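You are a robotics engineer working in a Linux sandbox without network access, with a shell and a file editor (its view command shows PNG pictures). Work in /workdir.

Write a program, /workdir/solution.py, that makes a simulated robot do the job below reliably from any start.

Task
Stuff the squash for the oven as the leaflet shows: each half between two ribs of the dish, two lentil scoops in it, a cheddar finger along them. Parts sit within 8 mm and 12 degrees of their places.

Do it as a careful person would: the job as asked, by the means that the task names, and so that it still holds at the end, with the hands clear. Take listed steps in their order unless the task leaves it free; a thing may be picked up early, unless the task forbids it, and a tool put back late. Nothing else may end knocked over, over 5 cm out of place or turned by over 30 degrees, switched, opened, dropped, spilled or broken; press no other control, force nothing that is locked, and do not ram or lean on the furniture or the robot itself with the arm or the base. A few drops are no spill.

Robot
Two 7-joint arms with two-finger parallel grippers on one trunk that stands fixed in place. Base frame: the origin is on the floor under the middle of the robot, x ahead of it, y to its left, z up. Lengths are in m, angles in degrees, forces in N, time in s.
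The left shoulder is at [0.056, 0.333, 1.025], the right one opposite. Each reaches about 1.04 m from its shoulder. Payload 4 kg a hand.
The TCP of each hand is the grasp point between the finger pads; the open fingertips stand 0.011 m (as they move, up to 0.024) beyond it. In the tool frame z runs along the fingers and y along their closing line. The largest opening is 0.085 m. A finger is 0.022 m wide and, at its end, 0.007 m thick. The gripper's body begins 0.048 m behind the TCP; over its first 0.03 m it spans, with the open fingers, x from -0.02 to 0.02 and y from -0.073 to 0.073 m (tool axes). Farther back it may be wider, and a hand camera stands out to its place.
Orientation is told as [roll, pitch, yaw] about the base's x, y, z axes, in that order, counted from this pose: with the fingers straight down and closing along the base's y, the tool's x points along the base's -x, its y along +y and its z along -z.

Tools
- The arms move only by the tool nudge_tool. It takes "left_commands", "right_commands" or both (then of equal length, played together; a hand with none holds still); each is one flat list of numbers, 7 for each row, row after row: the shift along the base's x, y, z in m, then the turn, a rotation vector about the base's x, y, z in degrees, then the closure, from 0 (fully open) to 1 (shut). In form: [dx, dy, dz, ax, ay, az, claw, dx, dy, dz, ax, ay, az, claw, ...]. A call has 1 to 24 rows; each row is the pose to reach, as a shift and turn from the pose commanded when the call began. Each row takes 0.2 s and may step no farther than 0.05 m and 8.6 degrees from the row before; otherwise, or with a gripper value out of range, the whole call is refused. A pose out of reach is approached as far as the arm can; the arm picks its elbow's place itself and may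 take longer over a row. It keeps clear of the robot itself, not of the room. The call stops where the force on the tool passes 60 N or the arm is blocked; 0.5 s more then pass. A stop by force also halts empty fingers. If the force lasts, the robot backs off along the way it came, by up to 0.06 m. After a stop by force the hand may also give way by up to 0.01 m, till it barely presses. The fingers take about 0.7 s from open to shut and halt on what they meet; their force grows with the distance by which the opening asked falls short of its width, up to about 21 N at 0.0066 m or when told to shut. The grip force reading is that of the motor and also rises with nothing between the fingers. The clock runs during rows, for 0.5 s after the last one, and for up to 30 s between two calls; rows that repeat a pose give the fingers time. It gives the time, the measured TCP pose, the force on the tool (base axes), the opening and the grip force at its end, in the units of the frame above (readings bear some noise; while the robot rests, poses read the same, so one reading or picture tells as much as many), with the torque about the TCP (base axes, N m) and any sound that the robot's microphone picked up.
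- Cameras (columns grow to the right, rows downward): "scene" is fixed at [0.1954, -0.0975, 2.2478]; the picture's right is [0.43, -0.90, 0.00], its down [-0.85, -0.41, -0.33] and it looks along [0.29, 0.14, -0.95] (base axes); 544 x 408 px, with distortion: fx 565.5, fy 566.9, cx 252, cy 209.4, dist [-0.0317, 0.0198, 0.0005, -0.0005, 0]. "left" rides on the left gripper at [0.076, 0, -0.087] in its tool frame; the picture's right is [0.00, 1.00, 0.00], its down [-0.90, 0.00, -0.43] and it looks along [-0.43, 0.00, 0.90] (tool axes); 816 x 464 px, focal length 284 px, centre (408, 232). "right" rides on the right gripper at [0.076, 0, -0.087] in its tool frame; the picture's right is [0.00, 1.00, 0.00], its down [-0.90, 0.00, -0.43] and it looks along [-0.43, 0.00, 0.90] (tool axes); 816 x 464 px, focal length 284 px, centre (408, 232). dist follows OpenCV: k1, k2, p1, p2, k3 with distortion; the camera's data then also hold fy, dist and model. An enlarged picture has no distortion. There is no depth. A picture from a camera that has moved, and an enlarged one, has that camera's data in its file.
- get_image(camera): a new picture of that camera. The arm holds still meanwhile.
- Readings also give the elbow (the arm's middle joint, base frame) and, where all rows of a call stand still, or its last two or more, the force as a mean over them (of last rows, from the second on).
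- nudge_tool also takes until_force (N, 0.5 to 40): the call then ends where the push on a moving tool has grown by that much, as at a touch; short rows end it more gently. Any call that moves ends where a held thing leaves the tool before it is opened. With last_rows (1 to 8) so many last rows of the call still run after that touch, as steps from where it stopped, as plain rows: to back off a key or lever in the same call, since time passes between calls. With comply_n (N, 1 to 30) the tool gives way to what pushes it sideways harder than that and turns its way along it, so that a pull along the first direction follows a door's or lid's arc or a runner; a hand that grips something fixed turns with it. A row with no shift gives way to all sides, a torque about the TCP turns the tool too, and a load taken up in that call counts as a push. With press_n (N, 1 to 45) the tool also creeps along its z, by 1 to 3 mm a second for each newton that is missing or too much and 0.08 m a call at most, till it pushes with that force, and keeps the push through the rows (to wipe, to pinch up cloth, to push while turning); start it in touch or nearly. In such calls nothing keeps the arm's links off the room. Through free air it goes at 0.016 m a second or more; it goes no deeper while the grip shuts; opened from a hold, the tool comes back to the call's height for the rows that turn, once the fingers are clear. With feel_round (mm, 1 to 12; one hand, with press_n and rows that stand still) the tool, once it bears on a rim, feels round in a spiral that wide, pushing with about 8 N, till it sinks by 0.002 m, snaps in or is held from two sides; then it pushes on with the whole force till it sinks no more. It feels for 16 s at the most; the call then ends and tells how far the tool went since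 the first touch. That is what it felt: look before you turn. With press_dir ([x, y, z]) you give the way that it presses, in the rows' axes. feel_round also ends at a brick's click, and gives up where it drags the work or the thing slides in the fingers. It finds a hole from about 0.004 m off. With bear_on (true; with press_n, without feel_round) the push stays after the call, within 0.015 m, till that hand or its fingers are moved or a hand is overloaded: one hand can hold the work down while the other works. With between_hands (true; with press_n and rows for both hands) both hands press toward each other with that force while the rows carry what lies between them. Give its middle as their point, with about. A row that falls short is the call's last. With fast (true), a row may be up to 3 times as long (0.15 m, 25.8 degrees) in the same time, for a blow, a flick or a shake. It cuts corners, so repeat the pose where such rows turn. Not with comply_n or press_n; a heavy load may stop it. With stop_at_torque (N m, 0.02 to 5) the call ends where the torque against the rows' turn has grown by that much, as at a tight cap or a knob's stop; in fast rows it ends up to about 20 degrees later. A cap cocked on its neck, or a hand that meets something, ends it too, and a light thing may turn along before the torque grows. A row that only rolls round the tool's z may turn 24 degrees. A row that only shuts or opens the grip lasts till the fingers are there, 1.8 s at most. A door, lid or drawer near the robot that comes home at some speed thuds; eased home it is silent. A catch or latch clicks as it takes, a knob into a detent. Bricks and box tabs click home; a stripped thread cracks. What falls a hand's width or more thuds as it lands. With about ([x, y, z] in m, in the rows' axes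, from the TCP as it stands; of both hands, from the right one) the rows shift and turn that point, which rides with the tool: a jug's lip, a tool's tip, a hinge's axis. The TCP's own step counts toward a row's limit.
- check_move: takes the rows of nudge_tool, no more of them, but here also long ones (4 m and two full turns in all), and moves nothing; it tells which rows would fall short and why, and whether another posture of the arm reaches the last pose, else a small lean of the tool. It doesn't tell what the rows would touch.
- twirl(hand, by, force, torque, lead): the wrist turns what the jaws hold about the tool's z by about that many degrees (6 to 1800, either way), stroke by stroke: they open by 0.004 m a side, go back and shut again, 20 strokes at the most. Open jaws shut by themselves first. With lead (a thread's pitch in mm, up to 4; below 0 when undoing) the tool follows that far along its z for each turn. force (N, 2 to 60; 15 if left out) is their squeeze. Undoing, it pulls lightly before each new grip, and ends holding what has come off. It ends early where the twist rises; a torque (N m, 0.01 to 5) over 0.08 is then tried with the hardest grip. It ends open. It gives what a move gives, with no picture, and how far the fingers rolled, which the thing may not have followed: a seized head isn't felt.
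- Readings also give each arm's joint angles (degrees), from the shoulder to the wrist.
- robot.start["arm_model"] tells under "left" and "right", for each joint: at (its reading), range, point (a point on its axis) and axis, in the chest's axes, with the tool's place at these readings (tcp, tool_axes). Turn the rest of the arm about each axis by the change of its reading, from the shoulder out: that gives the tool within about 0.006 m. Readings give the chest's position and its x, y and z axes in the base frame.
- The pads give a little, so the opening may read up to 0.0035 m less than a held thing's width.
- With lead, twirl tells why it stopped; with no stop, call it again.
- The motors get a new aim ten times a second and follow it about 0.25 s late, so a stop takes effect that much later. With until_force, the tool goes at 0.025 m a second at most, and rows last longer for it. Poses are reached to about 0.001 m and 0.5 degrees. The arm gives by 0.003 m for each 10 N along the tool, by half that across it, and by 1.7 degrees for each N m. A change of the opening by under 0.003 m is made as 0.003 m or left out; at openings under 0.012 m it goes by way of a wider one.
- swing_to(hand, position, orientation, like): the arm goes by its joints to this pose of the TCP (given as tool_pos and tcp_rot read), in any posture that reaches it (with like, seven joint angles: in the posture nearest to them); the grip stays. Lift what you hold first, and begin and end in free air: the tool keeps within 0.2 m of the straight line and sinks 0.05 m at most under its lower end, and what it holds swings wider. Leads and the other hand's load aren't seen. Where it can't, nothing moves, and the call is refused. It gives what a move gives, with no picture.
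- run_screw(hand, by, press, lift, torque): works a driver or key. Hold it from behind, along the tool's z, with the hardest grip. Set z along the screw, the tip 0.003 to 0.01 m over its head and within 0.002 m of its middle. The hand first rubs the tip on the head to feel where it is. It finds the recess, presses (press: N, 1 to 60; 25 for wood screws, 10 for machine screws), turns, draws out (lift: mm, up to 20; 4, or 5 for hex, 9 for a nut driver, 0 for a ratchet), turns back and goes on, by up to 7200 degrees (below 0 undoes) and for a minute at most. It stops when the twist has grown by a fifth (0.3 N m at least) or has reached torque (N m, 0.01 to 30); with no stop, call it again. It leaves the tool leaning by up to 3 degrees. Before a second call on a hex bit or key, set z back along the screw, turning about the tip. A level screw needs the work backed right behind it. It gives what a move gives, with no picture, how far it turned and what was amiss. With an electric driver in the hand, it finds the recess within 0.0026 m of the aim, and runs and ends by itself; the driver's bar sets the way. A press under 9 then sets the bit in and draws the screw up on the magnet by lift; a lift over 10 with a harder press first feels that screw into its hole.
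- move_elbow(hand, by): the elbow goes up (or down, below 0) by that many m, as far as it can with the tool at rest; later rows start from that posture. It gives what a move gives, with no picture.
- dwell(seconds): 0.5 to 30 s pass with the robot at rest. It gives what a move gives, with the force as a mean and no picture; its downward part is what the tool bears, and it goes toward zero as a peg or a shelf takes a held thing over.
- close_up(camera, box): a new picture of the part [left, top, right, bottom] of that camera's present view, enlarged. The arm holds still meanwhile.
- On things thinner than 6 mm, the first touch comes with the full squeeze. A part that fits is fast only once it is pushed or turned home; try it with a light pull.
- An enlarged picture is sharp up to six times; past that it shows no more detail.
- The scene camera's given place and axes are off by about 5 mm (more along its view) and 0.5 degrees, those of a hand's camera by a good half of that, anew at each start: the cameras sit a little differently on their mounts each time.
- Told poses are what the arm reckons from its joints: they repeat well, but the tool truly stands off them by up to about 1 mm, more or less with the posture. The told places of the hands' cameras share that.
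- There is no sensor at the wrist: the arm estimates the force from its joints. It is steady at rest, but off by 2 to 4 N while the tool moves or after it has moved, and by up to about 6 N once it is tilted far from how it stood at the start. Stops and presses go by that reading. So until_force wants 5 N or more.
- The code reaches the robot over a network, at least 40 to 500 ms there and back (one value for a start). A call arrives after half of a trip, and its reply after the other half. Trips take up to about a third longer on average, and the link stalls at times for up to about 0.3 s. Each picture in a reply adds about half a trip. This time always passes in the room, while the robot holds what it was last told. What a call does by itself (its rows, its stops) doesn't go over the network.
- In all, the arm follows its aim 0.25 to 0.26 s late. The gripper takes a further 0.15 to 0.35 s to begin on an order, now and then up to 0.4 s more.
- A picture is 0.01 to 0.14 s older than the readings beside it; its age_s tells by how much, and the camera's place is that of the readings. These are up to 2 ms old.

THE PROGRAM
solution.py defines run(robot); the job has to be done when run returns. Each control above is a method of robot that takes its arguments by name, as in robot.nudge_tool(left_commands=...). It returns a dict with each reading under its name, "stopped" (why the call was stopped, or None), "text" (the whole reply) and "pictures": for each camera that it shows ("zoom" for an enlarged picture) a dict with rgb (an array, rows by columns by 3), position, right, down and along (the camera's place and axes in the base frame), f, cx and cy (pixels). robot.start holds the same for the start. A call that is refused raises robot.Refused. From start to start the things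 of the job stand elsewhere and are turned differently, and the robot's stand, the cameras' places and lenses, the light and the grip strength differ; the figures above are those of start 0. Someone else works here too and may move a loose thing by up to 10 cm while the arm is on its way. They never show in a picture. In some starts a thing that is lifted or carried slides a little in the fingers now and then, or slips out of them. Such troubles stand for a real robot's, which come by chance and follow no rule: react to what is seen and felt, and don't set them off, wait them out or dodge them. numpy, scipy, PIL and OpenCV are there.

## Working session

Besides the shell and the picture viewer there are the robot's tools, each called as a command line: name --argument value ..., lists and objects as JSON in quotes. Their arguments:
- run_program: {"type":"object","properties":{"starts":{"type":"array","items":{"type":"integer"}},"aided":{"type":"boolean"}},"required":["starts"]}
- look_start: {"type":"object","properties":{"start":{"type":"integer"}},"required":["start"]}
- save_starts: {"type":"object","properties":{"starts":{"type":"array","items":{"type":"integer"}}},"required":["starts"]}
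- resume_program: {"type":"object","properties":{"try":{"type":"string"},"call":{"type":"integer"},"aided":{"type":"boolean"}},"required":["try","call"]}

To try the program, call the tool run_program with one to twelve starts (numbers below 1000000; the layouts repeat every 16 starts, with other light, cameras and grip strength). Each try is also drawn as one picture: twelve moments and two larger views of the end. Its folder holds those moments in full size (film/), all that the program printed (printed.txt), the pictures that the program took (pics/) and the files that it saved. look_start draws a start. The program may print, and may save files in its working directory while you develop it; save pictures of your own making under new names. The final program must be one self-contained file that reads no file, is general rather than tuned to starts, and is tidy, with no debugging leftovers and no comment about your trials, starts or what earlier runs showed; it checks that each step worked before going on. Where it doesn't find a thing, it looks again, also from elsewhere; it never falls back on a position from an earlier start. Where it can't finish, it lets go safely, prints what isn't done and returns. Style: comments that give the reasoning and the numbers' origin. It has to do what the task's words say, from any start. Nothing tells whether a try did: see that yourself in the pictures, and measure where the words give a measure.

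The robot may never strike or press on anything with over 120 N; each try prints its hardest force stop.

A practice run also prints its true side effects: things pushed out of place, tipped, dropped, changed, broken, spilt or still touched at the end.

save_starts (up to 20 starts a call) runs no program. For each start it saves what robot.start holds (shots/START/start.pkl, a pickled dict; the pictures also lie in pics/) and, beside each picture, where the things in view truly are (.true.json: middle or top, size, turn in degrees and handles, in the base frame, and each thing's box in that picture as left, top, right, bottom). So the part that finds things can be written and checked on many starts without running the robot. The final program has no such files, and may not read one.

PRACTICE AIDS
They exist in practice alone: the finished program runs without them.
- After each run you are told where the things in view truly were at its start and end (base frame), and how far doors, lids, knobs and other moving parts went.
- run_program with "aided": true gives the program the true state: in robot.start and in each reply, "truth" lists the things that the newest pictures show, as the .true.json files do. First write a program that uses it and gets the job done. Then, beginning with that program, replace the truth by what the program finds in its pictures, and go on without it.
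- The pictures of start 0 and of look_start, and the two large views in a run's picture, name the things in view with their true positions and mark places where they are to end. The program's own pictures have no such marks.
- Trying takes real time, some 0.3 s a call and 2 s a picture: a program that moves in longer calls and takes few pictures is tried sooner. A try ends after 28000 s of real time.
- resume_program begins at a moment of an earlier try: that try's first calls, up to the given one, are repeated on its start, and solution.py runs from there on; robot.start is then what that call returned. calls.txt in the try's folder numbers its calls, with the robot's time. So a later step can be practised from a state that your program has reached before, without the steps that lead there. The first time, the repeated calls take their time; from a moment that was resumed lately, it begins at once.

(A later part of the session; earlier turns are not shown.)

run_program --starts '[10606,10707,10808,11111]' --aided true

```text
start 10606: the program ran to its end; ended at 826 s after 420 calls; force stops 0; side effects: none; picture: runs/056_start10606/film.png
truly, at the start (base frame, m): hollow squash half middle [0.612, 0.405, 0.775], turned -90.0 degrees; lentil stuffing scoop middle [0.647, -0.145, 0.773], turned -90.0 degrees; lentil stuffing scoop middle [0.572, -0.145, 0.773], turned -90.0 degrees; cheddar finger middle [0.502, 0.375, 0.765], turned 0.0 degrees; hollow squash half middle [0.612, 0.322, 0.775], turned -90.0 degrees; lentil stuffing scoop middle [0.643, -0.208, 0.773], turned 106.0 degrees; lentil stuffing scoop middle [0.572, -0.215, 0.773], turned -90.0 degrees; cheddar finger middle [0.502, 0.26, 0.765], turned 0.0 degrees; hollow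 squash half middle [0.612, 0.239, 0.775], turned -90.0 degrees; lentil stuffing scoop middle [0.647, -0.285, 0.773], turned -90.0 degrees; lentil stuffing scoop middle [0.572, -0.285, 0.773], turned -90.0 degrees; cheddar finger middle [0.502, -0.215, 0.765], turned 0.0 degrees; cream side plate middle [0.615, 0.567, 0.76], turned 1.0 degrees; ribbed oven dish middle [0.594, 0.05, 0.773], turned -90.0 degrees; walnut carving board middle [0.572, 0.05, 0.755], turned -90.0 degrees; dinner fork middle [0.805, 0.217, 0.772], turned 19.0 degrees
truly, at the end (base frame, m): hollow squash half middle [0.593, 0.132, 0.78], turned -90.0 degrees; lentil stuffing scoop middle [0.612, 0.13, 0.79], turned -91.0 degrees; lentil stuffing scoop middle [0.575, 0.132, 0.79], turned -7.0 degrees; cheddar finger middle [0.593, 0.132, 0.809], turned 90.0 degrees; hollow squash half middle [0.592, 0.049, 0.78], turned -90.0 degrees; lentil stuffing scoop middle [0.613, 0.05, 0.79], turned 102.0 degrees; lentil stuffing scoop middle [0.574, 0.05, 0.79], turned -90.0 degrees; cheddar finger middle [0.593, 0.05, 0.809], turned 89.0 degrees; hollow squash half middle [0.595, -0.032, 0.78], turned -91.0 degrees; lentil stuffing scoop middle [0.615, -0.034, 0.79], turned 104.0 degrees; lentil stuffing scoop middle [0.577, -0.033, 0.79], turned -91.0 degrees; cheddar finger middle [0.596, -0.033, 0.809], turned -91.0 degrees; cream side plate middle [0.615, 0.567, 0.76], turned 1.0 degrees
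All three halves are stuffed.
calls 420 troubles 6 drops 2 max tilt 0

start 10707: the program ran to its end; ended at 810 s after 427 calls; force stops 0; side effects: none; picture: runs/056_start10707/film.png
truly, at the start (base frame, m): hollow squash half middle [0.612, 0.355, 0.775], turned -90.0 degrees; lentil stuffing scoop middle [0.647, -0.195, 0.773], turned -90.0 degrees; lentil stuffing scoop middle [0.572, -0.195, 0.773], turned -90.0 degrees; cheddar finger middle [0.485, 0.319, 0.765], turned -4.0 degrees; hollow squash half middle [0.612, 0.272, 0.775], turned -90.0 degrees; lentil stuffing scoop middle [0.647, -0.265, 0.773], turned -90.0 degrees; lentil stuffing scoop middle [0.572, -0.265, 0.773], turned -90.0 degrees; cheddar finger middle [0.49, 0.22, 0.765], turned -38.0 degrees; hollow squash half middle [0.612, 0.189, 0.775], turned -90.0 degrees; lentil stuffing scoop middle [0.647, -0.335, 0.773], turned -90.0 degrees; lentil stuffing scoop middle [0.561, -0.326, 0.773], turned 115.0 degrees; cheddar finger middle [0.5, -0.278, 0.765], turned 167.0 degrees; ribbed oven dish middle [0.594, 0.0, 0.773], turned -90.0 degrees; walnut carving board middle [0.572, 0.0, 0.755], turned -90.0 degrees
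truly, at the end (base frame, m): hollow squash half middle [0.593, 0.082, 0.78], turned -89.0 degrees; lentil stuffing scoop middle [0.581, 0.08, 0.79], turned 18.0 degrees; lentil stuffing scoop middle [0.614, 0.081, 0.79], turned -90.0 degrees; cheddar finger middle [0.594, 0.082, 0.809], turned 91.0 degrees; hollow squash half middle [0.593, 0.0, 0.78], turned -90.0 degrees; lentil stuffing scoop middle [0.605, -0.082, 0.79], turned 76.0 degrees; lentil stuffing scoop middle [0.613, -0.001, 0.79], turned -91.0 degrees; cheddar finger middle [0.594, 0.0, 0.809], turned -90.0 degrees; hollow squash half middle [0.592, -0.082, 0.78], turned -90.0 degrees; lentil stuffing scoop middle [0.572, -0.082, 0.79], turned -91.0 degrees; lentil stuffing scoop middle [0.575, 0.0, 0.79], turned 114.0 degrees; cheddar finger middle [0.594, -0.082, 0.809], turned 91.0 degrees; cream side plate middle [0.598, 0.544, 0.76], turned 0.0 degrees
All three halves are stuffed.
calls 427 troubles 5 drops 2 max tilt 0

start 10808: the program ran to its end; ended at 733 s after 364 calls; force stops 0; side effects: none; picture: runs/056_start10808/film.png
truly, at the start (base frame, m): hollow squash half middle [0.662, 0.405, 0.775], turned -90.0 degrees; lentil stuffing scoop middle [0.697, -0.145, 0.773], turned -90.0 degrees; lentil stuffing scoop middle [0.622, -0.145, 0.773], turned -90.0 degrees; cheddar finger middle [0.537, 0.359, 0.765], turned 56.0 degrees; hollow squash half middle [0.662, 0.322, 0.775], turned -90.0 degrees; lentil stuffing scoop middle [0.684, -0.215, 0.773], turned -159.0 degrees; lentil stuffing scoop middle [0.622, -0.215, 0.773], turned -90.0 degrees; cheddar finger middle [0.552, 0.26, 0.765], turned 0.0 degrees; hollow squash half middle [0.662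, 0.239, 0.775], turned -90.0 degrees; lentil stuffing scoop middle [0.697, -0.285, 0.773], turned -90.0 degrees; lentil stuffing scoop middle [0.622, -0.285, 0.773], turned -90.0 degrees; cheddar finger middle [0.552, -0.215, 0.765], turned 0.0 degrees; ribbed oven dish middle [0.644, 0.05, 0.773], turned -90.0 degrees; walnut carving board middle [0.622, 0.05, 0.755], turned -90.0 degrees; squash leaflet middle [0.867, -0.116, 0.883], turned -88.0 degrees
truly, at the end (base frame, m): hollow squash half middle [0.642, 0.132, 0.78], turned -90.0 degrees; lentil stuffing scoop middle [0.624, 0.132, 0.79], turned -90.0 degrees; lentil stuffing scoop middle [0.661, 0.131, 0.79], turned -90.0 degrees; cheddar finger middle [0.644, 0.132, 0.809], turned 90.0 degrees; hollow squash half middle [0.643, 0.05, 0.78], turned -90.0 degrees; lentil stuffing scoop middle [0.628, 0.05, 0.79], turned -78.0 degrees; lentil stuffing scoop middle [0.663, 0.049, 0.79], turned -91.0 degrees; cheddar finger middle [0.644, 0.05, 0.809], turned 90.0 degrees; hollow squash half middle [0.643, -0.032, 0.78], turned -90.0 degrees; lentil stuffing scoop middle [0.657, -0.033, 0.79], turned -91.0 degrees; lentil stuffing scoop middle [0.623, -0.032, 0.79], turned 137.0 degrees; cheddar finger middle [0.644, -0.032, 0.809], turned -90.0 degrees; cream side plate middle [0.649, 0.607, 0.76], turned -22.0 degrees
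All three halves are stuffed.
calls 364 troubles 5 drops 1 max tilt 0

start 11111: the program ran to its end; ended at 1234 s after 624 calls; force stops 0; side effects: sq scoop11 broken; picture: runs/056_start11111/film.png
truly, at the start (base frame, m): hollow squash half middle [0.612, 0.355, 0.775], turned -90.0 degrees; lentil stuffing scoop middle [0.647, -0.195, 0.773], turned -90.0 degrees; lentil stuffing scoop middle [0.572, -0.195, 0.773], turned -90.0 degrees; cheddar finger middle [0.502, 0.325, 0.765], turned 0.0 degrees; hollow squash half middle [0.612, 0.272, 0.775], turned -90.0 degrees; lentil stuffing scoop middle [0.647, -0.265, 0.773], turned -90.0 degrees; lentil stuffing scoop middle [0.558, -0.277, 0.773], turned 59.0 degrees; cheddar finger middle [0.502, 0.21, 0.765], turned 0.0 degrees; hollow squash half middle [0.612, 0.189, 0.775], turned -90.0 degrees; lentil stuffing scoop middle [0.66, -0.32, 0.773], turned 106.0 degrees; lentil stuffing scoop middle [0.572, -0.335, 0.773], turned -90.0 degrees; cheddar finger middle [0.502, -0.265, 0.765], turned 0.0 degrees; ribbed oven dish middle [0.594, 0.0, 0.773], turned -90.0 degrees; walnut carving board middle [0.572, 0.0, 0.755], turned -90.0 degrees; dinner fork middle [0.805, 0.167, 0.772], turned 19.0 degrees; piece of stuffing middle [0.863, 0.23, 0.769], turned -51.0 degrees
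truly, at the end (base frame, m): hollow squash half middle [0.594, 0.083, 0.78], turned -90.0 degrees; lentil stuffing scoop middle [0.612, 0.081, 0.79], turned -90.0 degrees; lentil stuffing scoop middle [0.615, -0.081, 0.79], turned -106.0 degrees; cheddar finger middle [0.595, 0.082, 0.809], turned 92.0 degrees; hollow squash half middle [0.592, 0.0, 0.78], turned -90.0 degrees; lentil stuffing scoop middle [0.576, 0.083, 0.79], turned -90.0 degrees; lentil stuffing scoop middle [0.579, -0.082, 0.79], turned 179.0 degrees; cheddar finger middle [0.593, 0.0, 0.809], turned 90.0 degrees; hollow squash half middle [0.594, -0.082, 0.78], turned -90.0 degrees; lentil stuffing scoop middle [0.611, 0.001, 0.79], turned 103.0 degrees; lentil stuffing scoop middle [0.574, 0.0, 0.79], turned -91.0 degrees; cheddar finger middle [0.595, -0.083, 0.809], turned -90.0 degrees; cream side plate middle [0.708, 0.535, 0.76], turned -7.0 degrees
All three halves are stuffed.
calls 624 troubles 13 drops 2 max tilt 0
```

```bash
cd /workdir && cp dev/main.py solution.py && wc solution.py && python3 dev/narrow.py 56 30 | tail -60
```

```text
 1088  7506 57851 solution.py
('finge', 1, 'grip', '') 12
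('finge', 1, 'grip', 'lost') 1
('half ', 1, 'grip', '') 12
('half ', 1, 'grip', 'lost') 1
('scoop', 1, 'NOGRIP', '') 1
('scoop', 1, 'grip', '') 31
('scoop', 1, 'grip', 'lost') 1
('scoop', 2, 'NOGRIP', '') 1
('scoop', 2, 'grip', '') 6
('scoop', 3, 'NOGRIP', '') 1
('scoop', 3, 'grip', '') 3
05611111 153 y-6.8 t85 h-97 l55>-10 w30.7 775 | 28.0>31.2/0L NOGRIP
05611111 305 y1.8 t0 h0 l30>30 w30.7 774 | 28.0>28.4/0L 25.9>35.6/0L NOGRIP
05611111 371 y-6.0 t84 h84 l-10>55 w30.7 774 | 28.0>28.4/2 25.9>27.6/7 25.1>27.6/10 grip
05611111 402 y10.3 t0 h0 l30>30 w30.7 773 | 28.0>28.8/1 26.3>27.6/7 25.1>27.6/9 grip
05611111 439 y10.2 t0 h-30 l30>30 w30.7 773 | 28.0>28.4/0 25.9>26.8/2L 24.3>26.0/9 NOGRIP
05611111 471 y-0.7 t9 h30 l30>30 w30.7 771 | 28.0>28.0/0 25.5>27.2/6 24.7>27.2/6 grip
```

```bash
cd /workdir && cat solution.py | sed -n 1,420p
```

```text
"""Stuff three squash halves in the leaflet's order: the halves go between the ribs of the
dish, then two lentil scoops into each, then a cheddar finger along each pair.

Everything is found with the hand cameras. A colour map per kind of thing gives rough places,
and the outline of a small 3-D model is then drawn onto the picture's edges. Each part is looked
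at before it is gripped, while it is held over its place, and after it is let go. Whenever a
look disagrees with the plan, the whole board is surveyed anew and the work goes on from what
is really there. A part that lies askew is first laid on the free board, right way up.

Lengths are in m and angles in degrees, in the base frame unless told otherwise.
"""
from dataclasses import dataclass, replace
from functools import lru_cache, partial
from itertools import combinations, product

import cv2
import numpy as np
from scipy.spatial.transform import Rotation as Rot

UP = np.array([0.0, 0.0, 1.0])


def turn(degrees, axis='z'):
    return Rot.from_euler(axis, degrees, degrees=True)


def fold(degrees):
    """The angle within +-90: every thing here looks the same after half a turn."""
    return (degrees + 90) % 180 - 90


def ramp(value, low, high):
    """A soft threshold that goes from 0 at low to 1 at high."""
    return np.clip((value - low) / (high - low), 0, 1)


# ------------------------------------------------------------------------------- the things

def oval(a, b, z, power=2.0):
    """A level ring with half axes a and b; a power over 2 makes its ends blunter."""
    t = np.linspace(0, 2 * np.pi, 48, endpoint=False)
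    r = (abs(np.cos(t)) ** power + abs(np.sin(t)) ** power) ** (-1 / power)
    return np.c_[a * r * np.cos(t), b * r * np.sin(t), np.full(len(t), z)]


def oblong(a, b, z, corner):
    """A level ring with half sides a and b and rounded corners."""
    t = np.radians([90 * quarter + d for quarter in range(4) for d in (1, 23, 45, 67, 89)])
    c, s = np.cos(t), np.sin(t)
    return np.c_[np.sign(c) * (a - corner) + corner * c, np.sign(s) * (b - corner) + corner * s,
                 np.full(len(t), z)]


@dataclass(eq=False)
class Hold:
    """A way to take a thing between the pads. Heights count from its underside."""
    width: float            # between the pads
    waist: float            # the height at which they bear on it
    low: float              # the height down to which the fingers reach
    leans: tuple            # leans of the fingers from the vertical, the best first
    spare: float = 0.014    # how much wider they open for it, where there is room
    side: float = 0.0       # for a hold by a wall: how far that is from the thing's middle line


@dataclass(eq=False)
class Kind:
    """A kind of thing. Heights count from its underside."""
    name: str
    bodies: list            # convex bodies, each a list of rings with the widest one first
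    height: float = 0.0
    footprint: tuple = ()   # half length, half width, corner radius
    hollow: tuple = ()      # the same for the room inside it, and the height of its floor
    count: int = 0          # how many the leaflet calls for
    seat: float = 0.0       # its underside above the board, once it is in its place
    holds: tuple = ()       # how it can be gripped
    rolls: tuple = ()       # how it may lie after a fall: turns about its x

    def __post_init__(self):
        self.ring = self.bodies[0][0] - self.height / 2 * UP
        self.clouds = [np.concatenate(rings) - self.height / 2 * UP for rings in self.bodies]


# The sizes are measured in the hand cameras' pictures, the widths with the gripper. In its
# place each thing has its x pointing away from the robot.
DISH = Kind('dish', [[oblong(0.0845, 0.1355, 0.026, 0.017)]], 0.026,
            footprint=(0.085, 0.137, 0.018), hollow=(0.077, 0.129, 0.010, 0.005))
# A half is gripped at its rim, with the fingers ending above the 6 mm ribs. A lean of 30 makes
# the hand's camera look straight down and keeps the wrist within reach at the far slot. With
# room on one side only, it hangs by that wall: its weight needs 0.012 of it between the pads.
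HALF = Kind('squash half',
            [[oval(a, b, z, 2.7) for a, b, z in ((0.0615, 0.027, 0.031), (0.0615, 0.0272, 0.022),
                                                 (0.053, 0.019, 0.010), (0.042, 0.011, 0))]], 0.031,
            footprint=(0.0625, 0.028, 0.026), hollow=(0.038, 0.018, 0.017, 0.014), count=3, seat=0.005,
            holds=(Hold(0.056, 0.0255, 0.012, (30, 38, 20)),
                   *(Hold(0.0088, 0.0255, 0.0185, (10, 20, 30), 0.024, side) for side in (0.023, -0.023))),
            rolls=(0, 25, -25, 55, -55))
# A scoop is a dome on a flat base.
SCOOP = Kind('lentil scoop',
             [[oval(r, r, z) for r, z in ((0.0162, 0.013), (0.0132, 0), (0.0152, 0.003), (0.016, 0.007),
                                          (0.0157, 0.018), (0.0144, 0.022), (0.0115, 0.0253), (0.008, 0.027))]],
             0.027, footprint=(0.016, 0.016, 0.016), count=6, seat=0.017,
             holds=(Hold(0.0307, 0.0135, 0.004, (30, 38, 20)),), rolls=(45, 90, 135))
# The cheddar is so flat that only steep fingers get a good part of their pads onto it.
CHEDDAR = Kind('cheddar finger', [[oblong(0.0348, 0.0138, z, 0.001) for z in (0.010, 0)]], 0.010,
               footprint=(0.035, 0.014, 0.001), count=3, seat=0.044,
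               holds=(Hold(0.0283, 0.005, 0.0012, (10, 18, 26, 34)),), rolls=(0, 45, -45, 90))
# The two pads of the open gripper in the tool frame, by which a hand's camera is calibrated.
PADS = Kind('pads', [[oblong(0.011, 0.0188, side * y, 0.003)[:, [0, 2, 1]] + [0, 0, 0.011 - 0.0188]
                      for y in (0.0425, 0.0445)] for side in (1, -1)])

PARTS = (HALF, SCOOP, CHEDDAR)    # in the leaflet's order
SLOTS = (-0.0825, 0.0, 0.0825)    # the middles between the pairs of ribs, along the dish
# Along a half. The leaflet has them at 0.0175; a scoop may hop as it lands, and a little farther
# out is safer, since the end of the hollow stops it on that side.
SCOOP_SPOTS = (-0.018, 0.019)
ASKEW = 9                         # a tilt or turn from here on is put right; the task allows 12


@dataclass(eq=False)
class Thing:
    """A thing, or a place for one. pos is its middle."""
    kind: Kind
    pos: np.ndarray
    rot: Rot
    seen: float = 0.0       # the share of its outline that was in view
    match: float = 0.0      # the share of that which lay on an edge of the right colour
    snug: float = 0.0       # a finer measure of the same, to choose between two poses
    slant: float = np.inf   # of the steepest view of it (see View.slant)

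    @property
    def yaw(self):
        x = self.rot.apply([1, 0, 0])
        return fold(np.degrees(np.arctan2(x[1], x[0])))

    @property
    def tilt(self):
        return np.degrees(np.arccos(np.clip(self.rot.apply(UP)[2], -1, 1)))

    @property
    def lying(self):
        """Whether it is a scoop on its side. Its yaw is then the direction in which it would roll."""
        return self.kind is SCOOP and abs(self.tilt - 90) < 30

    @property
    def points(self):
        return self.at(self.kind.clouds[0])

    @property
    def top(self):
        return self.points[:, 2].max()

    @property
    def bottom(self):
        return self.pos[2] - self.kind.height / 2 if self.kind is DISH else self.points[:, 2].min()

    def by_ends(self, heading):
        """Whether fingers with this heading close on the flat ends of a scoop on its side."""
        return self.lying and abs(fold(heading - self.yaw)) < 1

    def at(self, points):
        return self.pos + self.rot.apply(points)

    def local(self, points):
        return turn(-self.yaw).apply(points - self.pos)

    def off(self, other):
        return np.linalg.norm((self.pos - other.pos)[:2])

    def outside(self, points, shape=None):
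        """How far the points lie outside its footprint, seen from above."""
        a, b, corner = shape or self.kind.footprint
        q = abs(self.local(points)[..., :2]) - [a - corner, b - corner]
        return np.linalg.norm(np.maximum(q, 0), axis=-1) + np.minimum(q.max(-1), 0) - corner

    def surface(self, points, margin):
        """The height of its surface under each point, were it wider by margin all round."""
        height = np.where(self.outside(points) < margin, self.top, 0)
        if self.kind.hollow and self.tilt < ASKEW:
            *shape, floor = self.kind.hollow
            height[self.outside(points, shape) < -margin] = self.bottom + floor
        return height


# ------------------------------------------------------------------------------ the gripper

FULL_OPENING = 0.085
CAMERA = np.array([0.076, 0, -0.087])                # its told place in the tool frame
DOWN = Rot.from_matrix(np.diag([-1.0, 1.0, -1.0]))   # the tool's axes at roll = pitch = yaw = 0


def attitude(heading, lean):
    """The fingers point down and, by lean, toward the heading; the camera is on that side."""
    return turn(heading + 180) * turn(lean, 'y') * DOWN


def finger_tip(gap):
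    """How far the tips stand beyond the TCP: they swing on links, from the told 0.011 to 0.024."""
    return 0.011 + np.sqrt(0.0575 ** 2 - (0.037 - (FULL_OPENING - gap) / 2) ** 2) - 0.044


def grip_point(waist, level, heading, lean, gap):
    """The TCP that puts the lowest corner of the leaning pads at this level, and the waist
    of a thing in the middle of the wedge that opens above that corner."""
    side = -1 if lean < 0 else 1
    corner = attitude(heading, lean).apply([-0.011 * side, 0, finger_tip(gap)])
    ahead = min((max(waist[2] - level, 0) + 0.005) / np.tan(np.radians(45 + abs(lean))), 0.01)
    return np.r_[waist[:2], level] - turn(heading).apply([side * ahead, 0, 0]) - corner


def gripper_blocks(gap):
    """Convex blocks round the pads, links and palm, from the told sizes and the camera's view."""
    g, t = gap / 2, finger_tip(gap)
    pad = [(0.011, g, t), (0.011, g + 0.007, t), (0.011, g, t - 0.038), (0.011, g + 0.013, t - 0.038),
           (0.008, g + 0.011, t - 0.008)]
    link = [(0.019, g + 0.001, t - 0.046), (0.012, g + 0.02, t - 0.036), (0.018, g + 0.04, t - 0.066),
            (0.02, 0.07, -0.085), (0.02, 0.008, -0.085)]
    palm = [(0.022, 0, -0.054), (0.022, 0.035, -0.054), (0.038, 0, -0.08), (0.038, 0.045, -0.08)]
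    return [np.array([(sx * x, sy * y, z) for x, y, z in block for sx in (1, -1)])
            for block in (pad, link, palm) for sy in (1, -1)]


@lru_cache
def gripper_points(*gaps):
    """Points on the fingers at these openings, and round the camera, to check clearances with."""
    fingers = [a + share * (b - a) for gap in gaps for block in gripper_blocks(gap)[:4]
               for a, b in combinations(block, 2) for share in (0, 0.25, 0.5, 0.75, 1)]
    return np.unique(np.round(fingers + [CAMERA + [0.02, y, 0] for y in (-0.03, 0.03)], 5), axis=0)


# ----------------------------------------------------------------------------------- seeing

def white_of(rgb):
    """The colour of the white tablecloth: of the bright, greyish pixels it is the bluest."""
    px = cv2.GaussianBlur(rgb.astype(np.float32), (0, 0), 1.5).reshape(-1, 3)
    high, low = px.max(1), px.min(1)
    px = px[(high < 245) & (high > 100) & (low > 0.7 * high)]
    if len(px) < 500:
        return np.full(3, 190.0)
    blue = px[:, 2] / px[:, 1]
    cloth = px[(blue >= np.percentile(blue, 70)) & (px[:, 1] >= np.percentile(px[:, 1], 30))]
    return np.median(cloth / cloth[:, 1:2], 0) * np.percentile(px[:, 1], 75)


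class View:
    """A picture with its camera, and for each kind a map of how well the colour suits it."""

    def __init__(self, picture, origin, white, blocks=()):
        self.origin = origin
        self.axes = np.array([picture['right'], picture['down'], picture['along']], float)
        self.f = picture['f']
        self.centre = np.array([picture['cx'], picture['cy']]) - 0.5
        self.rgb = cv2.GaussianBlur(picture['rgb'].astype(np.float32), (0, 0), 0.9) / np.float32(white)
        # With the cloth as white, the parts differ in hue (0 red, 1 yellow) and in richness:
        # lentils are red-brown and richer than the walnut, squash is rich yellow, cheddar pale
        # yellow, and the dish is a slightly green grey. The limits lie between their colours.
        r, g, b = np.moveaxis(self.rgb, -1, 0)
        chroma = r - b
        hue = (g - b + 0.03) / np.maximum(chroma, 0.02)
        rich = chroma + chroma / np.maximum(r, 0.02)
        coloured, yellow = ramp(chroma, 0.10, 0.20), ramp(hue, 0.52, 0.60)
        matt = rich + 0.25 * ramp(g, 0.85, 1.1)   # sheen and clipping make the brightest yellow too pale
        pale = ramp(matt, 0.42, 0.52) * ramp(matt, 1.2, 1.0)
        cheese = ramp(chroma, 0.09, 0.16) * ramp(hue + 0.3 * rich, 0.89, 0.99) * pale
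        greenish = ramp(1 - (r + b) / (2 * g + 0.001), -0.025, 0.02)
        self.maps = {
            HALF: coloured * yellow * ramp(hue, 0.95, 0.87) * ramp(rich, 0.85, 1.1),
            SCOOP: coloured * (1 - yellow) * ramp(hue, 0.22, 0.30) * ramp(rich - 3 * hue, -0.8, -0.55),
            # The blurred edge of a half is pale yellow too, but thin.
            CHEDDAR: cv2.morphologyEx(cheese, cv2.MORPH_OPEN, np.ones((3, 3), np.uint8)),
            DISH: greenish * ramp(g, 0.3, 0.45) * ramp(chroma, 0.3, 0.2),
            PADS: ramp(chroma, 0.2, 0.12) * ramp(g, 0.42, 0.28),
        }
        self.clear = np.ones(r.shape, np.float32)   # 0 where the gripper hides the room
        for block in blocks:
            cv2.fillConvexPoly(self.clear, cv2.convexHull(self.project(block).astype(np.int32)), 0)

    def slant(self, thing):
        """The tangent of the ray's angle from the vertical: the sideways error per error in height."""
        ray = thing.pos - self.origin
        return np.linalg.norm(ray[:2]) / max(-ray[2], 0.001)

    def depth(self, points):
        return np.maximum((points - self.origin) @ self.axes[2], 0.005)

    def project(self, points):
        return self.centre + self.f * ((points - self.origin) @ self.axes[:2].T) / self.depth(points)[..., None]

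    def plan(self, image, middle, extent, cell):
        """The image redrawn as a ground plan at the height of middle, with the x and y of its cells."""
        xs, ys = (m + np.arange(-e, e, cell) for m, e in zip(middle, extent))
        grid = np.stack(np.meshgrid(xs, ys, [middle[2]], indexing='ij'), -1)[:, :, 0]
        return sample(image, self.project(grid)), xs, ys

    def smooth(self, scoop):
        """Whether a scoop shows its base. Glinting lentils make the blue of its dome vary by 0.2
        or so at their own scale (1 to 3 mm), the bare base by a third of that."""
        patch = self.plan(self.rgb[..., 2], scoop.pos + 0.012 * UP, (0.012, 0.012), 0.0005)[0]
        grain = abs(patch - cv2.GaussianBlur(patch, (0, 0), 2.5))[6:-6, 6:-6]
        return np.percentile(grain, 80) < 0.115 * patch.mean()


def sample(image, uv):
    uv = uv.astype(np.float32)
    return cv2.remap(image, uv[..., 0], uv[..., 1], cv2.INTER_LINEAR)


def outline(view, points, count=90):
    """Evenly spread spots on a convex body's outline, with their outward normals in the picture."""
    uv = view.project(points)
    loop = cv2.convexHull(uv.astype(np.float32), returnPoints=False).ravel()
    loop = np.r_[loop, loop[0]]
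    steps = np.diff(uv[loop], axis=0)
    lengths = np.linalg.norm(steps, axis=1) + 1e-9
    way = np.r_[0, np.cumsum(lengths)]
    marks = (np.arange(count) + 0.5) * way[-1] / count
    side = np.searchsorted(way, marks) - 1
    share = ((marks - way[side]) / lengths[side])[:, None]
    spots = points[loop[side]] * (1 - share) + points[loop[side + 1]] * share
    return spots, steps[side][:, ::-1] * [1, -1] / lengths[side, None]


def edges(view, kind, points, reach):
    """Seek the true edge across the outline, within reach: where the kind's colour ends and the
    picture changes most sharply. Gives for each spot its place, the direction that moves it
    outward, how far out the edge lies, how sure that is, whether it is in view, and a pixel's size.
    """
    spots, normals = outline(view, points)
    pixel = view.depth(spots) / view.f
    span = np.clip(reach / pixel.mean(), 2, 40)
    offsets = np.arange(-int(2 * span) - 6, int(2 * span) + 7) * 0.5   # half pixels, 3 px to spare
    middle = len(offsets) // 2
    uv = view.project(spots)[:, None] + offsets[:, None] * normals[:, None]
    own, rgb, clear = sample(view.maps[kind], uv), sample(view.rgb, uv), sample(view.clear, uv)
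    step = (own[:, :-12] + own[:, 2:-10] - own[:, 10:-2] - own[:, 12:]) / 2 * clear[:, :-12] * clear[:, 12:]
    sharp = np.linalg.norm(rgb[:, 5:-7] - rgb[:, 7:-5], axis=2)
    offsets = offsets[6:-6]
    score = np.maximum(step, 0) * sharp * np.exp(-0.5 * (offsets / span) ** 2)
    best = score.argmax(1)
    near = (abs(offsets - offsets[best, None]) < 1.1) * score ** 2
    miss = (near @ offsets) / (near.sum(1) + 1e-12) * pixel
    weight = ramp(step[np.arange(len(best)), best], 0.15, 0.6)
    ray = (uv[:, middle] - view.centre) / view.f
    push = np.c_[normals, -(normals * ray).sum(1)] @ view.axes
    return spots, push, miss, weight, clear[:, middle - 6:middle + 7].min(1) > 0.5, pixel


def fit(start, views, height=0.0003, tilt=0.1, spin=30, reach=0.008):
    """Move a thing until its outline lies on the edges in these views, by robust least squares.
    height, tilt and spin tell how far it may well be from the start; by default it lies level.
    """
    thing = replace(start)
    stiffness = 1 / np.r_[0.03, 0.03, height, np.radians([tilt, tilt, spin])] ** 2
    for reach in np.geomspace(reach, 0.002, 6):
        found = [edges(view, thing.kind, thing.at(cloud), reach) for view in views for cloud in thing.kind.clouds]
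        spots, push, miss, weight, visible, pixel = (np.concatenate(part) for part in zip(*found))
        rows = np.c_[push, np.cross(spots - thing.pos, push)]
        moved = np.r_[thing.pos - start.pos, (thing.rot * start.rot.inv()).as_rotvec()]
        change = np.zeros(6)
        for _ in range(3):
            w = weight / (1 + ((miss - rows @ change) / (0.35 * reach)) ** 2) / (2 * pixel) ** 2
            change = np.linalg.solve((rows.T * w) @ rows + np.diag(stiffness), (rows.T * w) @ miss - stiffness * moved)
        thing.pos, thing.rot = thing.pos + change[:3], Rot.from_rotvec(change[3:]) * thing.rot
    miss, weight = abs(miss - rows @ change), weight * visible / max(visible.sum(), 1)
    thing.seen = visible.mean()
    thing.match = weight @ (miss < 0.001 + 0.7 * pixel)   # the models are good to about 1 mm
    thing.snug = weight @ np.exp(-0.5 * (miss / 0.0008) ** 2)
    thing.slant = min(view.slant(thing) for view in views)
    return thing


def fit_freely(start, views):
    """The fit for a thing that may lie at any height and tilt."""
    return fit(fit(start, views, height=0.02, tilt=20, reach=0.015), views, height=0.02, tilt=20)


def candidates(view, kind, middle, extent, yaws, cell=0.002):
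    """Rough places for a level thing at the height of middle: where a ground plan has the kind's
    colour in a band just inside its widest ring, but not in a band just outside."""
    plan, xs, ys = view.plan(view.maps[kind] * view.clear, middle + kind.ring[0, 2] * UP, extent, cell)
    radius = int(np.linalg.norm(kind.ring[:, :2], axis=1).max() / cell) + 6
    disc = cv2.getStructuringElement(cv2.MORPH_ELLIPSE, (9, 9))
    scores = []
    for yaw in yaws:
        body = np.zeros((2 * radius + 1,) * 2, np.uint8)
        corners = turn(yaw).apply(kind.ring)[:, 1::-1] / cell + radius
        cv2.fillConvexPoly(body, np.round(corners * 16).astype(np.int32), 1, shift=4)
        inner, outer = body - cv2.erode(body, disc), cv2.dilate(body, disc) - body
        template = np.float32(inner / inner.sum() - outer / outer.sum())
        scores.append(cv2.filter2D(plan, -1, template, borderType=cv2.BORDER_CONSTANT))
    best, which = np.max(scores, 0), np.argmax(scores, 0)
    found = []
    while best.max() > 0.35 and len(found) < 12:   # a third of the band lets half-hidden things pass
        i, j = np.unravel_index(best.argmax(), best.shape)
        found.append(Thing(kind, np.array([xs[i], ys[j], middle[2]]), turn(yaws[which[i, j]])))
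        cv2.circle(best, (int(j), int(i)), int(1.5 * min(kind.footprint[:2]) / cell), 0, -1)
    return found


def distinct(things):
    """The things without those that repeat an earlier one."""
    kept = []
    for thing in things:
        if not any(other.kind is thing.kind and other.outside(thing.pos) < 0.004 for other in kept):
            kept.append(thing)
    return kept


class Scene:
    """What is known of the board and the things on it."""

    def __init__(self):
        self.level, self.levels = 0.76, []   # the board's top: a table's usual height until it is measured
        self.dish = None
        self.area = None                     # the dish as first seen: it marks the middle of the board
        self.things = []
        self.passed = []                     # parts that a look from all round found well placed

    def locate_dish(self, view):
        found = [fit(self.dish, [view], height=0.01)] if self.dish else []
        if not found or found[0].match < 0.75:
```

```bash
cd /workdir && cat solution.py | sed -n 420,780p
```

```text
        if not found or found[0].match < 0.75:
            # Sought over all of the table that the arms reach.
            middle = np.array([0.66, view.origin[1], self.level + DISH.height / 2])
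            guesses = candidates(view, DISH, middle, [0.26, 0.5], np.arange(-90, 90, 4))
            found += [fit(guess, [view], height=0.01, reach=0.012) for guess in guesses[:3]]
        found = [dish for dish in found
                 if dish.match > 0.55 and dish.seen > 0.3 and abs(dish.bottom - self.level) < 0.03]
        if not found:
            return False
        dish = max(found, key=lambda dish: dish.match * dish.seen)
        if self.dish is None:
            self.area, self.level = dish, dish.bottom
        dish.pos[2] = self.level + DISH.height / 2
        # What is in it goes along, whether it was moved or the other camera sees it some mm elsewhere.
        for thing in filter(self.in_dish, {*self.things, *self.passed}):
            swing = turn(fold(dish.yaw - self.dish.yaw))
            spot = dish.pos + swing.apply(thing.pos - self.dish.pos)
            thing.pos, thing.rot = np.r_[spot[:2], thing.pos[2]], swing * thing.rot
        self.dish = dish
        return True

    def in_dish(self, thing):
        return self.dish.outside(thing.pos) < 0

    def of(self, kind):
        return [thing for thing in self.things if thing.kind is kind]

    def covered(self, thing):
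        return thing.kind is SCOOP and any(
            cheddar.outside(thing.pos) < 0.008 and cheddar.top > thing.top for cheddar in self.of(CHEDDAR))

    def resting(self, kind, spot, yaw, inside):
        """A thing that lies level at this spot, on the board or on its seat in the dish."""
        return Thing(kind, np.r_[spot[:2], self.level + inside * kind.seat + kind.height / 2], turn(yaw))

    def fit_level(self, guess, views):
        return fit(self.resting(guess.kind, guess.pos, guess.yaw, self.in_dish(guess)), views)

    def nested(self, thing):
        """Whether it is a scoop down in the hollow of a half in the dish."""
        return thing.kind is SCOOP and self.in_dish(thing) and any(
            half.outside(thing.pos, HALF.hollow[:3]) < 0 and thing.pos[2] < half.top for half in self.of(HALF))

    def possible(self, thing):
        """Nothing sinks or floats: it touches the board or, by the dish, lies at most on a stuffed
        half. A fitted height may be 0.015 off."""
        lowest, highest = SCOOP.seat * self.nested(thing), 0.054 * (self.dish.outside(thing.pos) < 0.02)
        return lowest - 0.015 < thing.bottom - self.level < highest + 0.015

    def refine(self, guess, view):
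        """The pose from one view. A free fit suits anything a little better, so it pays 0.2."""
        level = self.fit_level(guess, [view])
        if guess.kind is SCOOP and level.slant < 0.35 and level.snug < 0.8:
            # From above, one on its side is nearly as round: only the finer measure tells them apart.
            starts = [Thing(SCOOP, level.pos + 0.002 * UP, turn(yaw) * turn(90, 'x')) for yaw in range(0, 360, 45)]
            level = max([level] + [fit(start, [view]) for start in starts], key=lambda thing: thing.snug)
        if level.match > (0.55 if guess.kind is SCOOP else 0.8):   # shadow hides a scoop's edge in a half
            return level
        free = fit_freely(guess, [view])
        free.match -= 0.2
        return free if free.match > level.match and self.possible(free) else level

    def examine(self, guess, views):
        """The pose from several views, tried from each way that the thing may have fallen."""
        kind = guess.kind
        views = sorted(views, key=lambda view: view.slant(guess))[:4]
        views = views[:1] + [view for view in views[1:] if view.slant(guess) < 0.8]
        best = self.fit_level(guess, views)
        if best.match < 0.92 or guess.lying:
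            yaws = range(0, 360, 45) if kind is SCOOP else [guess.yaw]
            starts = [replace(guess, rot=turn(yaw) * turn(roll, 'x')) for yaw in yaws for roll in kind.rolls]
            free = max((fit_freely(start, views) for start in starts), key=lambda thing: thing.snug)
            # Freedom alone gains up to a tenth. In a hollow, an upright scoop with its shadow looks
            # like one that leans, by up to four tenths, but not at all like one on its side.
            gain = np.interp(abs(free.tilt - 90), (12, 33), (1.05, 1.4)) if self.nested(free) else 1.2
            if free.snug > gain * best.snug and self.possible(free):
                best = free
        # A scoop that stands on an end has much the same outline either way up.
        if kind is SCOOP and abs(best.tilt - 90) > 55 and (best.tilt > 90) != views[0].smooth(best):
            best.rot = best.rot * turn(180, 'x')
        return best

    def guesses(self, kind, view):
        """Candidates on the 0.24 x 0.8 board and 0.1 round it, and in the dish."""
        yaws = [0] if kind is SCOOP else np.arange(-90, 90, 10)
        for inside, spot, extent in ((False, self.area.pos - [0.025, 0, 0], [0.195, 0.52]),
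                                     (True, self.dish.pos, [0.18, 0.18])):
            for guess in candidates(view, kind, self.resting(kind, spot, 0, inside).pos, extent, yaws):
                if self.in_dish(guess) == inside and view.slant(guess) < 1:
                    yield guess

    def update(self, view):
        """Take in a view. It overrules what is known of a thing only where it shows it about as steeply."""
        found = [self.refine(guess, view) for kind in PARTS for guess in self.guesses(kind, view)]
        # Out of the dish, nothing hides an outline, and the cloth and the leaflet bear look-alikes.
        found = [thing for thing in found if thing.seen > 0.45 and thing.match > (0.55 if self.in_dish(thing) else 0.7)]
        kept = []
        for thing in self.things:
            if self.covered(thing) or view.slant(thing) > np.clip(thing.slant, 0.35, 0.6):
                kept.append(thing)
                continue
            again = self.refine(thing, view)
            if again.seen < 0.45:
                kept.append(thing)
            elif again.match > 0.4:
                found.append(again)
        self.things = distinct(kept + sorted(found, key=lambda thing: -thing.match))

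    def search(self, kind, views):
        """Try harder for a missing part: it may lie on its edge or lean on something."""
        for view in views:
            for guess in self.guesses(kind, view):
                if len(self.of(kind)) < kind.count and all(t.outside(guess.pos) > 0.004 for t in self.of(kind)):
                    thing = self.examine(guess, views)
                    if thing.match > 0.55 and thing.seen > 0.45:
                        self.things = distinct(self.things + [thing])

    def places(self, kind):
        """Where this kind belongs. The filling goes by the halves as they really lie."""
        seats = [self.resting(HALF, self.dish.at([0, y, 0]), self.dish.yaw, True) for y in SLOTS]
        if kind is HALF:
            return seats
        halves = [self.occupant(seat) or seat for seat in seats]
        return [self.resting(kind, half.at([x, 0, 0]), half.yaw, True)
                for half in halves for x in (SCOOP_SPOTS if kind is SCOOP else (0,))]

    def trusted(self, thing):
        """Whether it was found well placed by a better look than a survey has of it: one from all
        round, or one before it was covered. A later look's error of 0.003 must not undo that."""
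        return self.covered(thing) or any(old.kind is thing.kind and old.off(thing) < 0.003 for old in self.passed)

    def occupant(self, place):
        """The part that sits well in this place: the task's 8 mm less the error of a look."""
        limit = 0.007 if place.kind is SCOOP else 0.006
        for thing in self.of(place.kind):
            aligned = thing.tilt < ASKEW and (thing.kind is SCOOP or abs(fold(thing.yaw - place.yaw)) < ASKEW)
            if aligned and thing.off(place) < limit or self.trusted(thing) and thing.off(place) < limit + 0.003:
                return thing
        return None

    def placed(self, kind):
        return [self.occupant(place) for place in self.places(kind)]

    def open_places(self, kind):
        return [place for place in self.places(kind) if self.occupant(place) is None]

    def stage(self):
        """The first kind in the leaflet's order that isn't all in place."""
        return next((kind for kind in PARTS if self.open_places(kind)), None)

    def lift(self, points, obstacles, margin):
        """By how much the points must rise to pass 0.001 over the obstacles, and over the leaflet,
        whose foot stands 0.12 behind the dish's middle and which leans back by over 30 degrees."""
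        leaflet = self.level + (self.area.local(points)[:, 0] - 0.115) / 0.6
        surface = np.max([leaflet] + [obstacle.surface(points, margin) for obstacle in obstacles], 0)
        return max(0, (surface + 0.001 - points[:, 2]).max())


# ----------------------------------------------------------------------------------- moving

class Hand:
    """One arm with its gripper and camera. Moves tell whether they arrived."""

    def __init__(self, robot, side):
        self.robot, self.side, self.reply = robot, side, robot.start
        self.sign = 1 if side == 'left' else -1
        self.opening, self.resting = FULL_OPENING, False
        self.mount, self.white = CAMERA, None

    def reading(self, name):
        return self.reply[f'{self.side}_{name}']

    @property
    def pos(self):
        return np.array(self.reading('tool_pos'), float)

    @property
    def rot(self):
        return Rot.from_euler('xyz', self.reading('tcp_rot'), degrees=True) * DOWN

    def play(self, poses, **options):
        for first in range(0, len(poses), 24):
            part = poses[first:first + 24]
            here, back = self.pos, self.rot.inv()
            rows = [float(value) for pos, rot in part for value in
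                    (*(pos - here), *(rot * back).as_rotvec(degrees=True), 1 - self.opening / FULL_OPENING)]
            try:
                self.reply = self.robot.nudge_tool(**{f'{self.side}_commands': rows}, **options)
            except self.robot.Refused as refusal:
                print(f'The {self.side} arm refused a move: {refusal}')
                return False
            pos, rot = part[-1]
            if (self.reply['stopped'] or np.linalg.norm(pos - self.pos) > 0.005
                    or np.degrees((rot * self.rot.inv()).magnitude()) > 3):
                return False
        return True

    def move(self, *waypoints, step=0.035, **options):
        """Straight lines in rows well within the allowed 0.05 and 8.6 degrees, and one to settle."""
        self.resting = False
        poses = [(self.pos, self.rot)]
        for pos, rot in waypoints:
            start, start_rot = poses[-1]
            shift, swing = np.asarray(pos) - start, (rot * start_rot.inv()).as_rotvec()
            count = int(np.ceil(max(np.linalg.norm(shift) / step, np.degrees(np.linalg.norm(swing)) / 5.5)))
            poses += [(start + shift * i / count, Rot.from_rotvec(swing * i / count) * start_rot)
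                      for i in range(1, count + 1)]
        return self.play(poses[1:] + poses[-1:], **options)

    def rise(self, height, step=0.02):
        return self.pos[2] > height - 0.002 or self.move((np.r_[self.pos[:2], height], self.rot), step=step)

    def travel(self, pos, rot, height, opening=None):
        """Up to the height, across and down. The fingers change only once they are clear."""
        if not self.rise(height):
            return False
        self.opening = opening or self.opening
        return self.move((np.r_[pos[:2], max(pos[2], height)], rot), (pos, rot))

    def lower(self, pos, rot):
        """Straight down, ending at a touch (8 N, twice the reading's error). Gives the way left."""
        if np.linalg.norm((pos - self.pos)[:2]) > 0.002:
            self.move((np.r_[pos[:2], max(pos[2], self.pos[2])], rot), step=0.01)
        self.move((pos, rot), step=0.005, until_force=8)
        return np.linalg.norm(pos - self.pos)

    def grip(self, opening):
        self.opening = min(opening, FULL_OPENING)
        return self.play([(self.pos, self.rot)] * 3)

    def holds(self):
        return self.reading('finger_force') > 0.8 and self.reading('finger_gap') > self.opening + 0.0004

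    def take_hold(self, width):
        """Grip gently: 0.0066 under the width gives 21 N, so 0.0027 gives about 8. With less
        than 0.002 the gripper doesn't hold steady, so then it opens and tries narrower."""
        wide, ask = self.opening, width - 0.0027
        for _ in range(4):
            self.grip(ask)
            gap = self.reading('finger_gap')
            if self.holds() and ask + 0.0017 < gap < width + 0.002:
                return True
            self.grip(wide)
            # Wider, something else is between the fingers too. Much narrower, they are on a
            # shoulder that would slide out, or are denting the thing.
            if not width - 0.0045 < gap <= width:
                return False
            ask = gap - 0.0025
        return False

    def reaches(self, pos, rot):
        """By the arm model the wrist is 0.3095 behind the TCP, and from 0.24 (with the elbow folded
        to its limit) to 0.734 (stretched) from the shoulder. Some room is left at both ends."""
        return 0.27 < np.linalg.norm(pos - rot.apply([0, 0, 0.3095]) - [0.06, self.sign * 0.333, 1.025]) < 0.72

    def flip(self):
        """Half a turn, toward the middle of the last joint's range. The camera is then on the
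        far side, where leaning the fingers outward makes it look straight down."""
        axis = self.robot.start['arm_model'][self.side]['axis'][6]
        quarter = turn(-90 * np.copysign(1, self.reading('joint angles')[6] * axis[2]))
        self.move((self.pos, quarter * self.rot), (self.pos, quarter * quarter * self.rot))

    def rest(self):
        """Out to its own side, clear of the other arm, and unwound if its joints have drifted."""
        if self.resting:
            return
        pos, rot = np.array([0.5, self.sign * 0.55, 1.05]), attitude(0, 10)
        if not self.travel(pos, rot, 0.95, FULL_OPENING) or max(np.abs(self.reading('joint angles')[:5:2])) > 90:
            try:
                self.reply = self.robot.swing_to(
                    hand=self.side, position=pos.tolist(), like=[0, 30, 0, 90, 0, 50, 0],
                    orientation=(rot * DOWN.inv()).as_euler('xyz', degrees=True).tolist())
            except self.robot.Refused as refusal:
                print(f'The {self.side} arm refused to unwind: {refusal}')
        self.resting = True

    def picture(self):
        return self.robot.get_image(camera=self.side)['pictures'][self.side]

    def view(self, picture, masked=True):
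        gap = min(self.reading('finger_gap'), FULL_OPENING)
        blocks = [self.pos + self.rot.apply(block) for block in gripper_blocks(gap)]
        return View(picture, self.pos + self.rot.apply(self.mount), self.white, blocks if masked else ())

    def look(self):
        return self.view(self.picture())

    def calibrate(self):
        """The camera sits some mm off its told place; where it sees the open pads tells by how much."""
        picture = self.picture()
        self.white = white_of(picture['rgb'])
        view, pos, rot = self.view(picture, masked=False), self.pos, self.rot
        guesses = [Thing(PADS, pos + rot.apply([x, 0, z]), rot) for x in (-0.004, 0.004) for z in (-0.008, 0, 0.008)]
        pads = max((fit(guess, [view], height=0.03, spin=0.1) for guess in guesses), key=lambda thing: thing.match)
        pads = fit(pads, [view], height=0.03, spin=0.1, reach=0.002)
        error = rot.inv().apply(pads.pos - pos)
        if pads.match < 0.55 or np.linalg.norm(error) > 0.02:
            return False
        self.mount = self.mount - error
        return True


# --------------------------------------------------------------------------------- the work

LEANS = (-10, 0, 10, 20, 30, 38, 55)   # all at which palm and camera stay clear of the board
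LET_GO = 0.009                         # how much wider the fingers open; more would hit a neighbour
TRIES = 4                              # for a part at one spot; squeezing it more often would harm it
ROUNDS = 30                            # surveys at most; four are needed when nothing goes amiss


@dataclass
class Grasp:
    hand: Hand
    hold: Hold
    heading: float
    lean: float
    end_lean: float       # the lean that brings the thing nearest to upright
    offset: np.ndarray    # the thing's middle in the tool frame
    width: float
    opening: float
    direct: bool          # whether the part can go straight to its place in this grasp

    def pose(self, pos, heading=None):
        rot = attitude(self.heading if heading is None else heading, self.lean)
        return pos - rot.apply(self.offset), rot


class Cook:
    def __init__(self, robot):
        self.left, self.right = Hand(robot, 'left'), Hand(robot, 'right')
        self.hand = self.left
        self.scene = Scene()
        self.missed = []   # things with the grasp that failed on them, to try another next time

    @property
    def safe_height(self):
        """For the TCP: the fingertips then clear a stuffed half, 0.054 high, by 0.02."""
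        return self.scene.level + 0.10

    def use(self, hand):
        """Only one arm is over the board at a time."""
        (self.right if hand is self.left else self.left).rest()
        self.hand = hand
        return hand

    def prepare(self):
        for hand in (self.right, self.left):
            hand.flip()
        for hand in (self.right, self.left):
            self.use(hand)
            # From here the camera sees the cloth and the dish, and the pads against the floor.
            for x, y in ((0.44, 0.0), (0.41, -0.06), (0.48, 0.05)):
                hand.travel(np.array([x, hand.sign * y, 1.05]), attitude(0, 30), self.safe_height)
                if hand.calibrate():
                    break

    def look_down(self, hand, spot, height):
        """A view from right above the spot; at this lean the camera is 0.045 ahead of the TCP."""
        pos = np.r_[spot[0] - 0.06, spot[1], self.scene.level + height]
        self.use(hand).travel(pos, attitude(0, 18), self.safe_height, FULL_OPENING)
        return hand.look()
```

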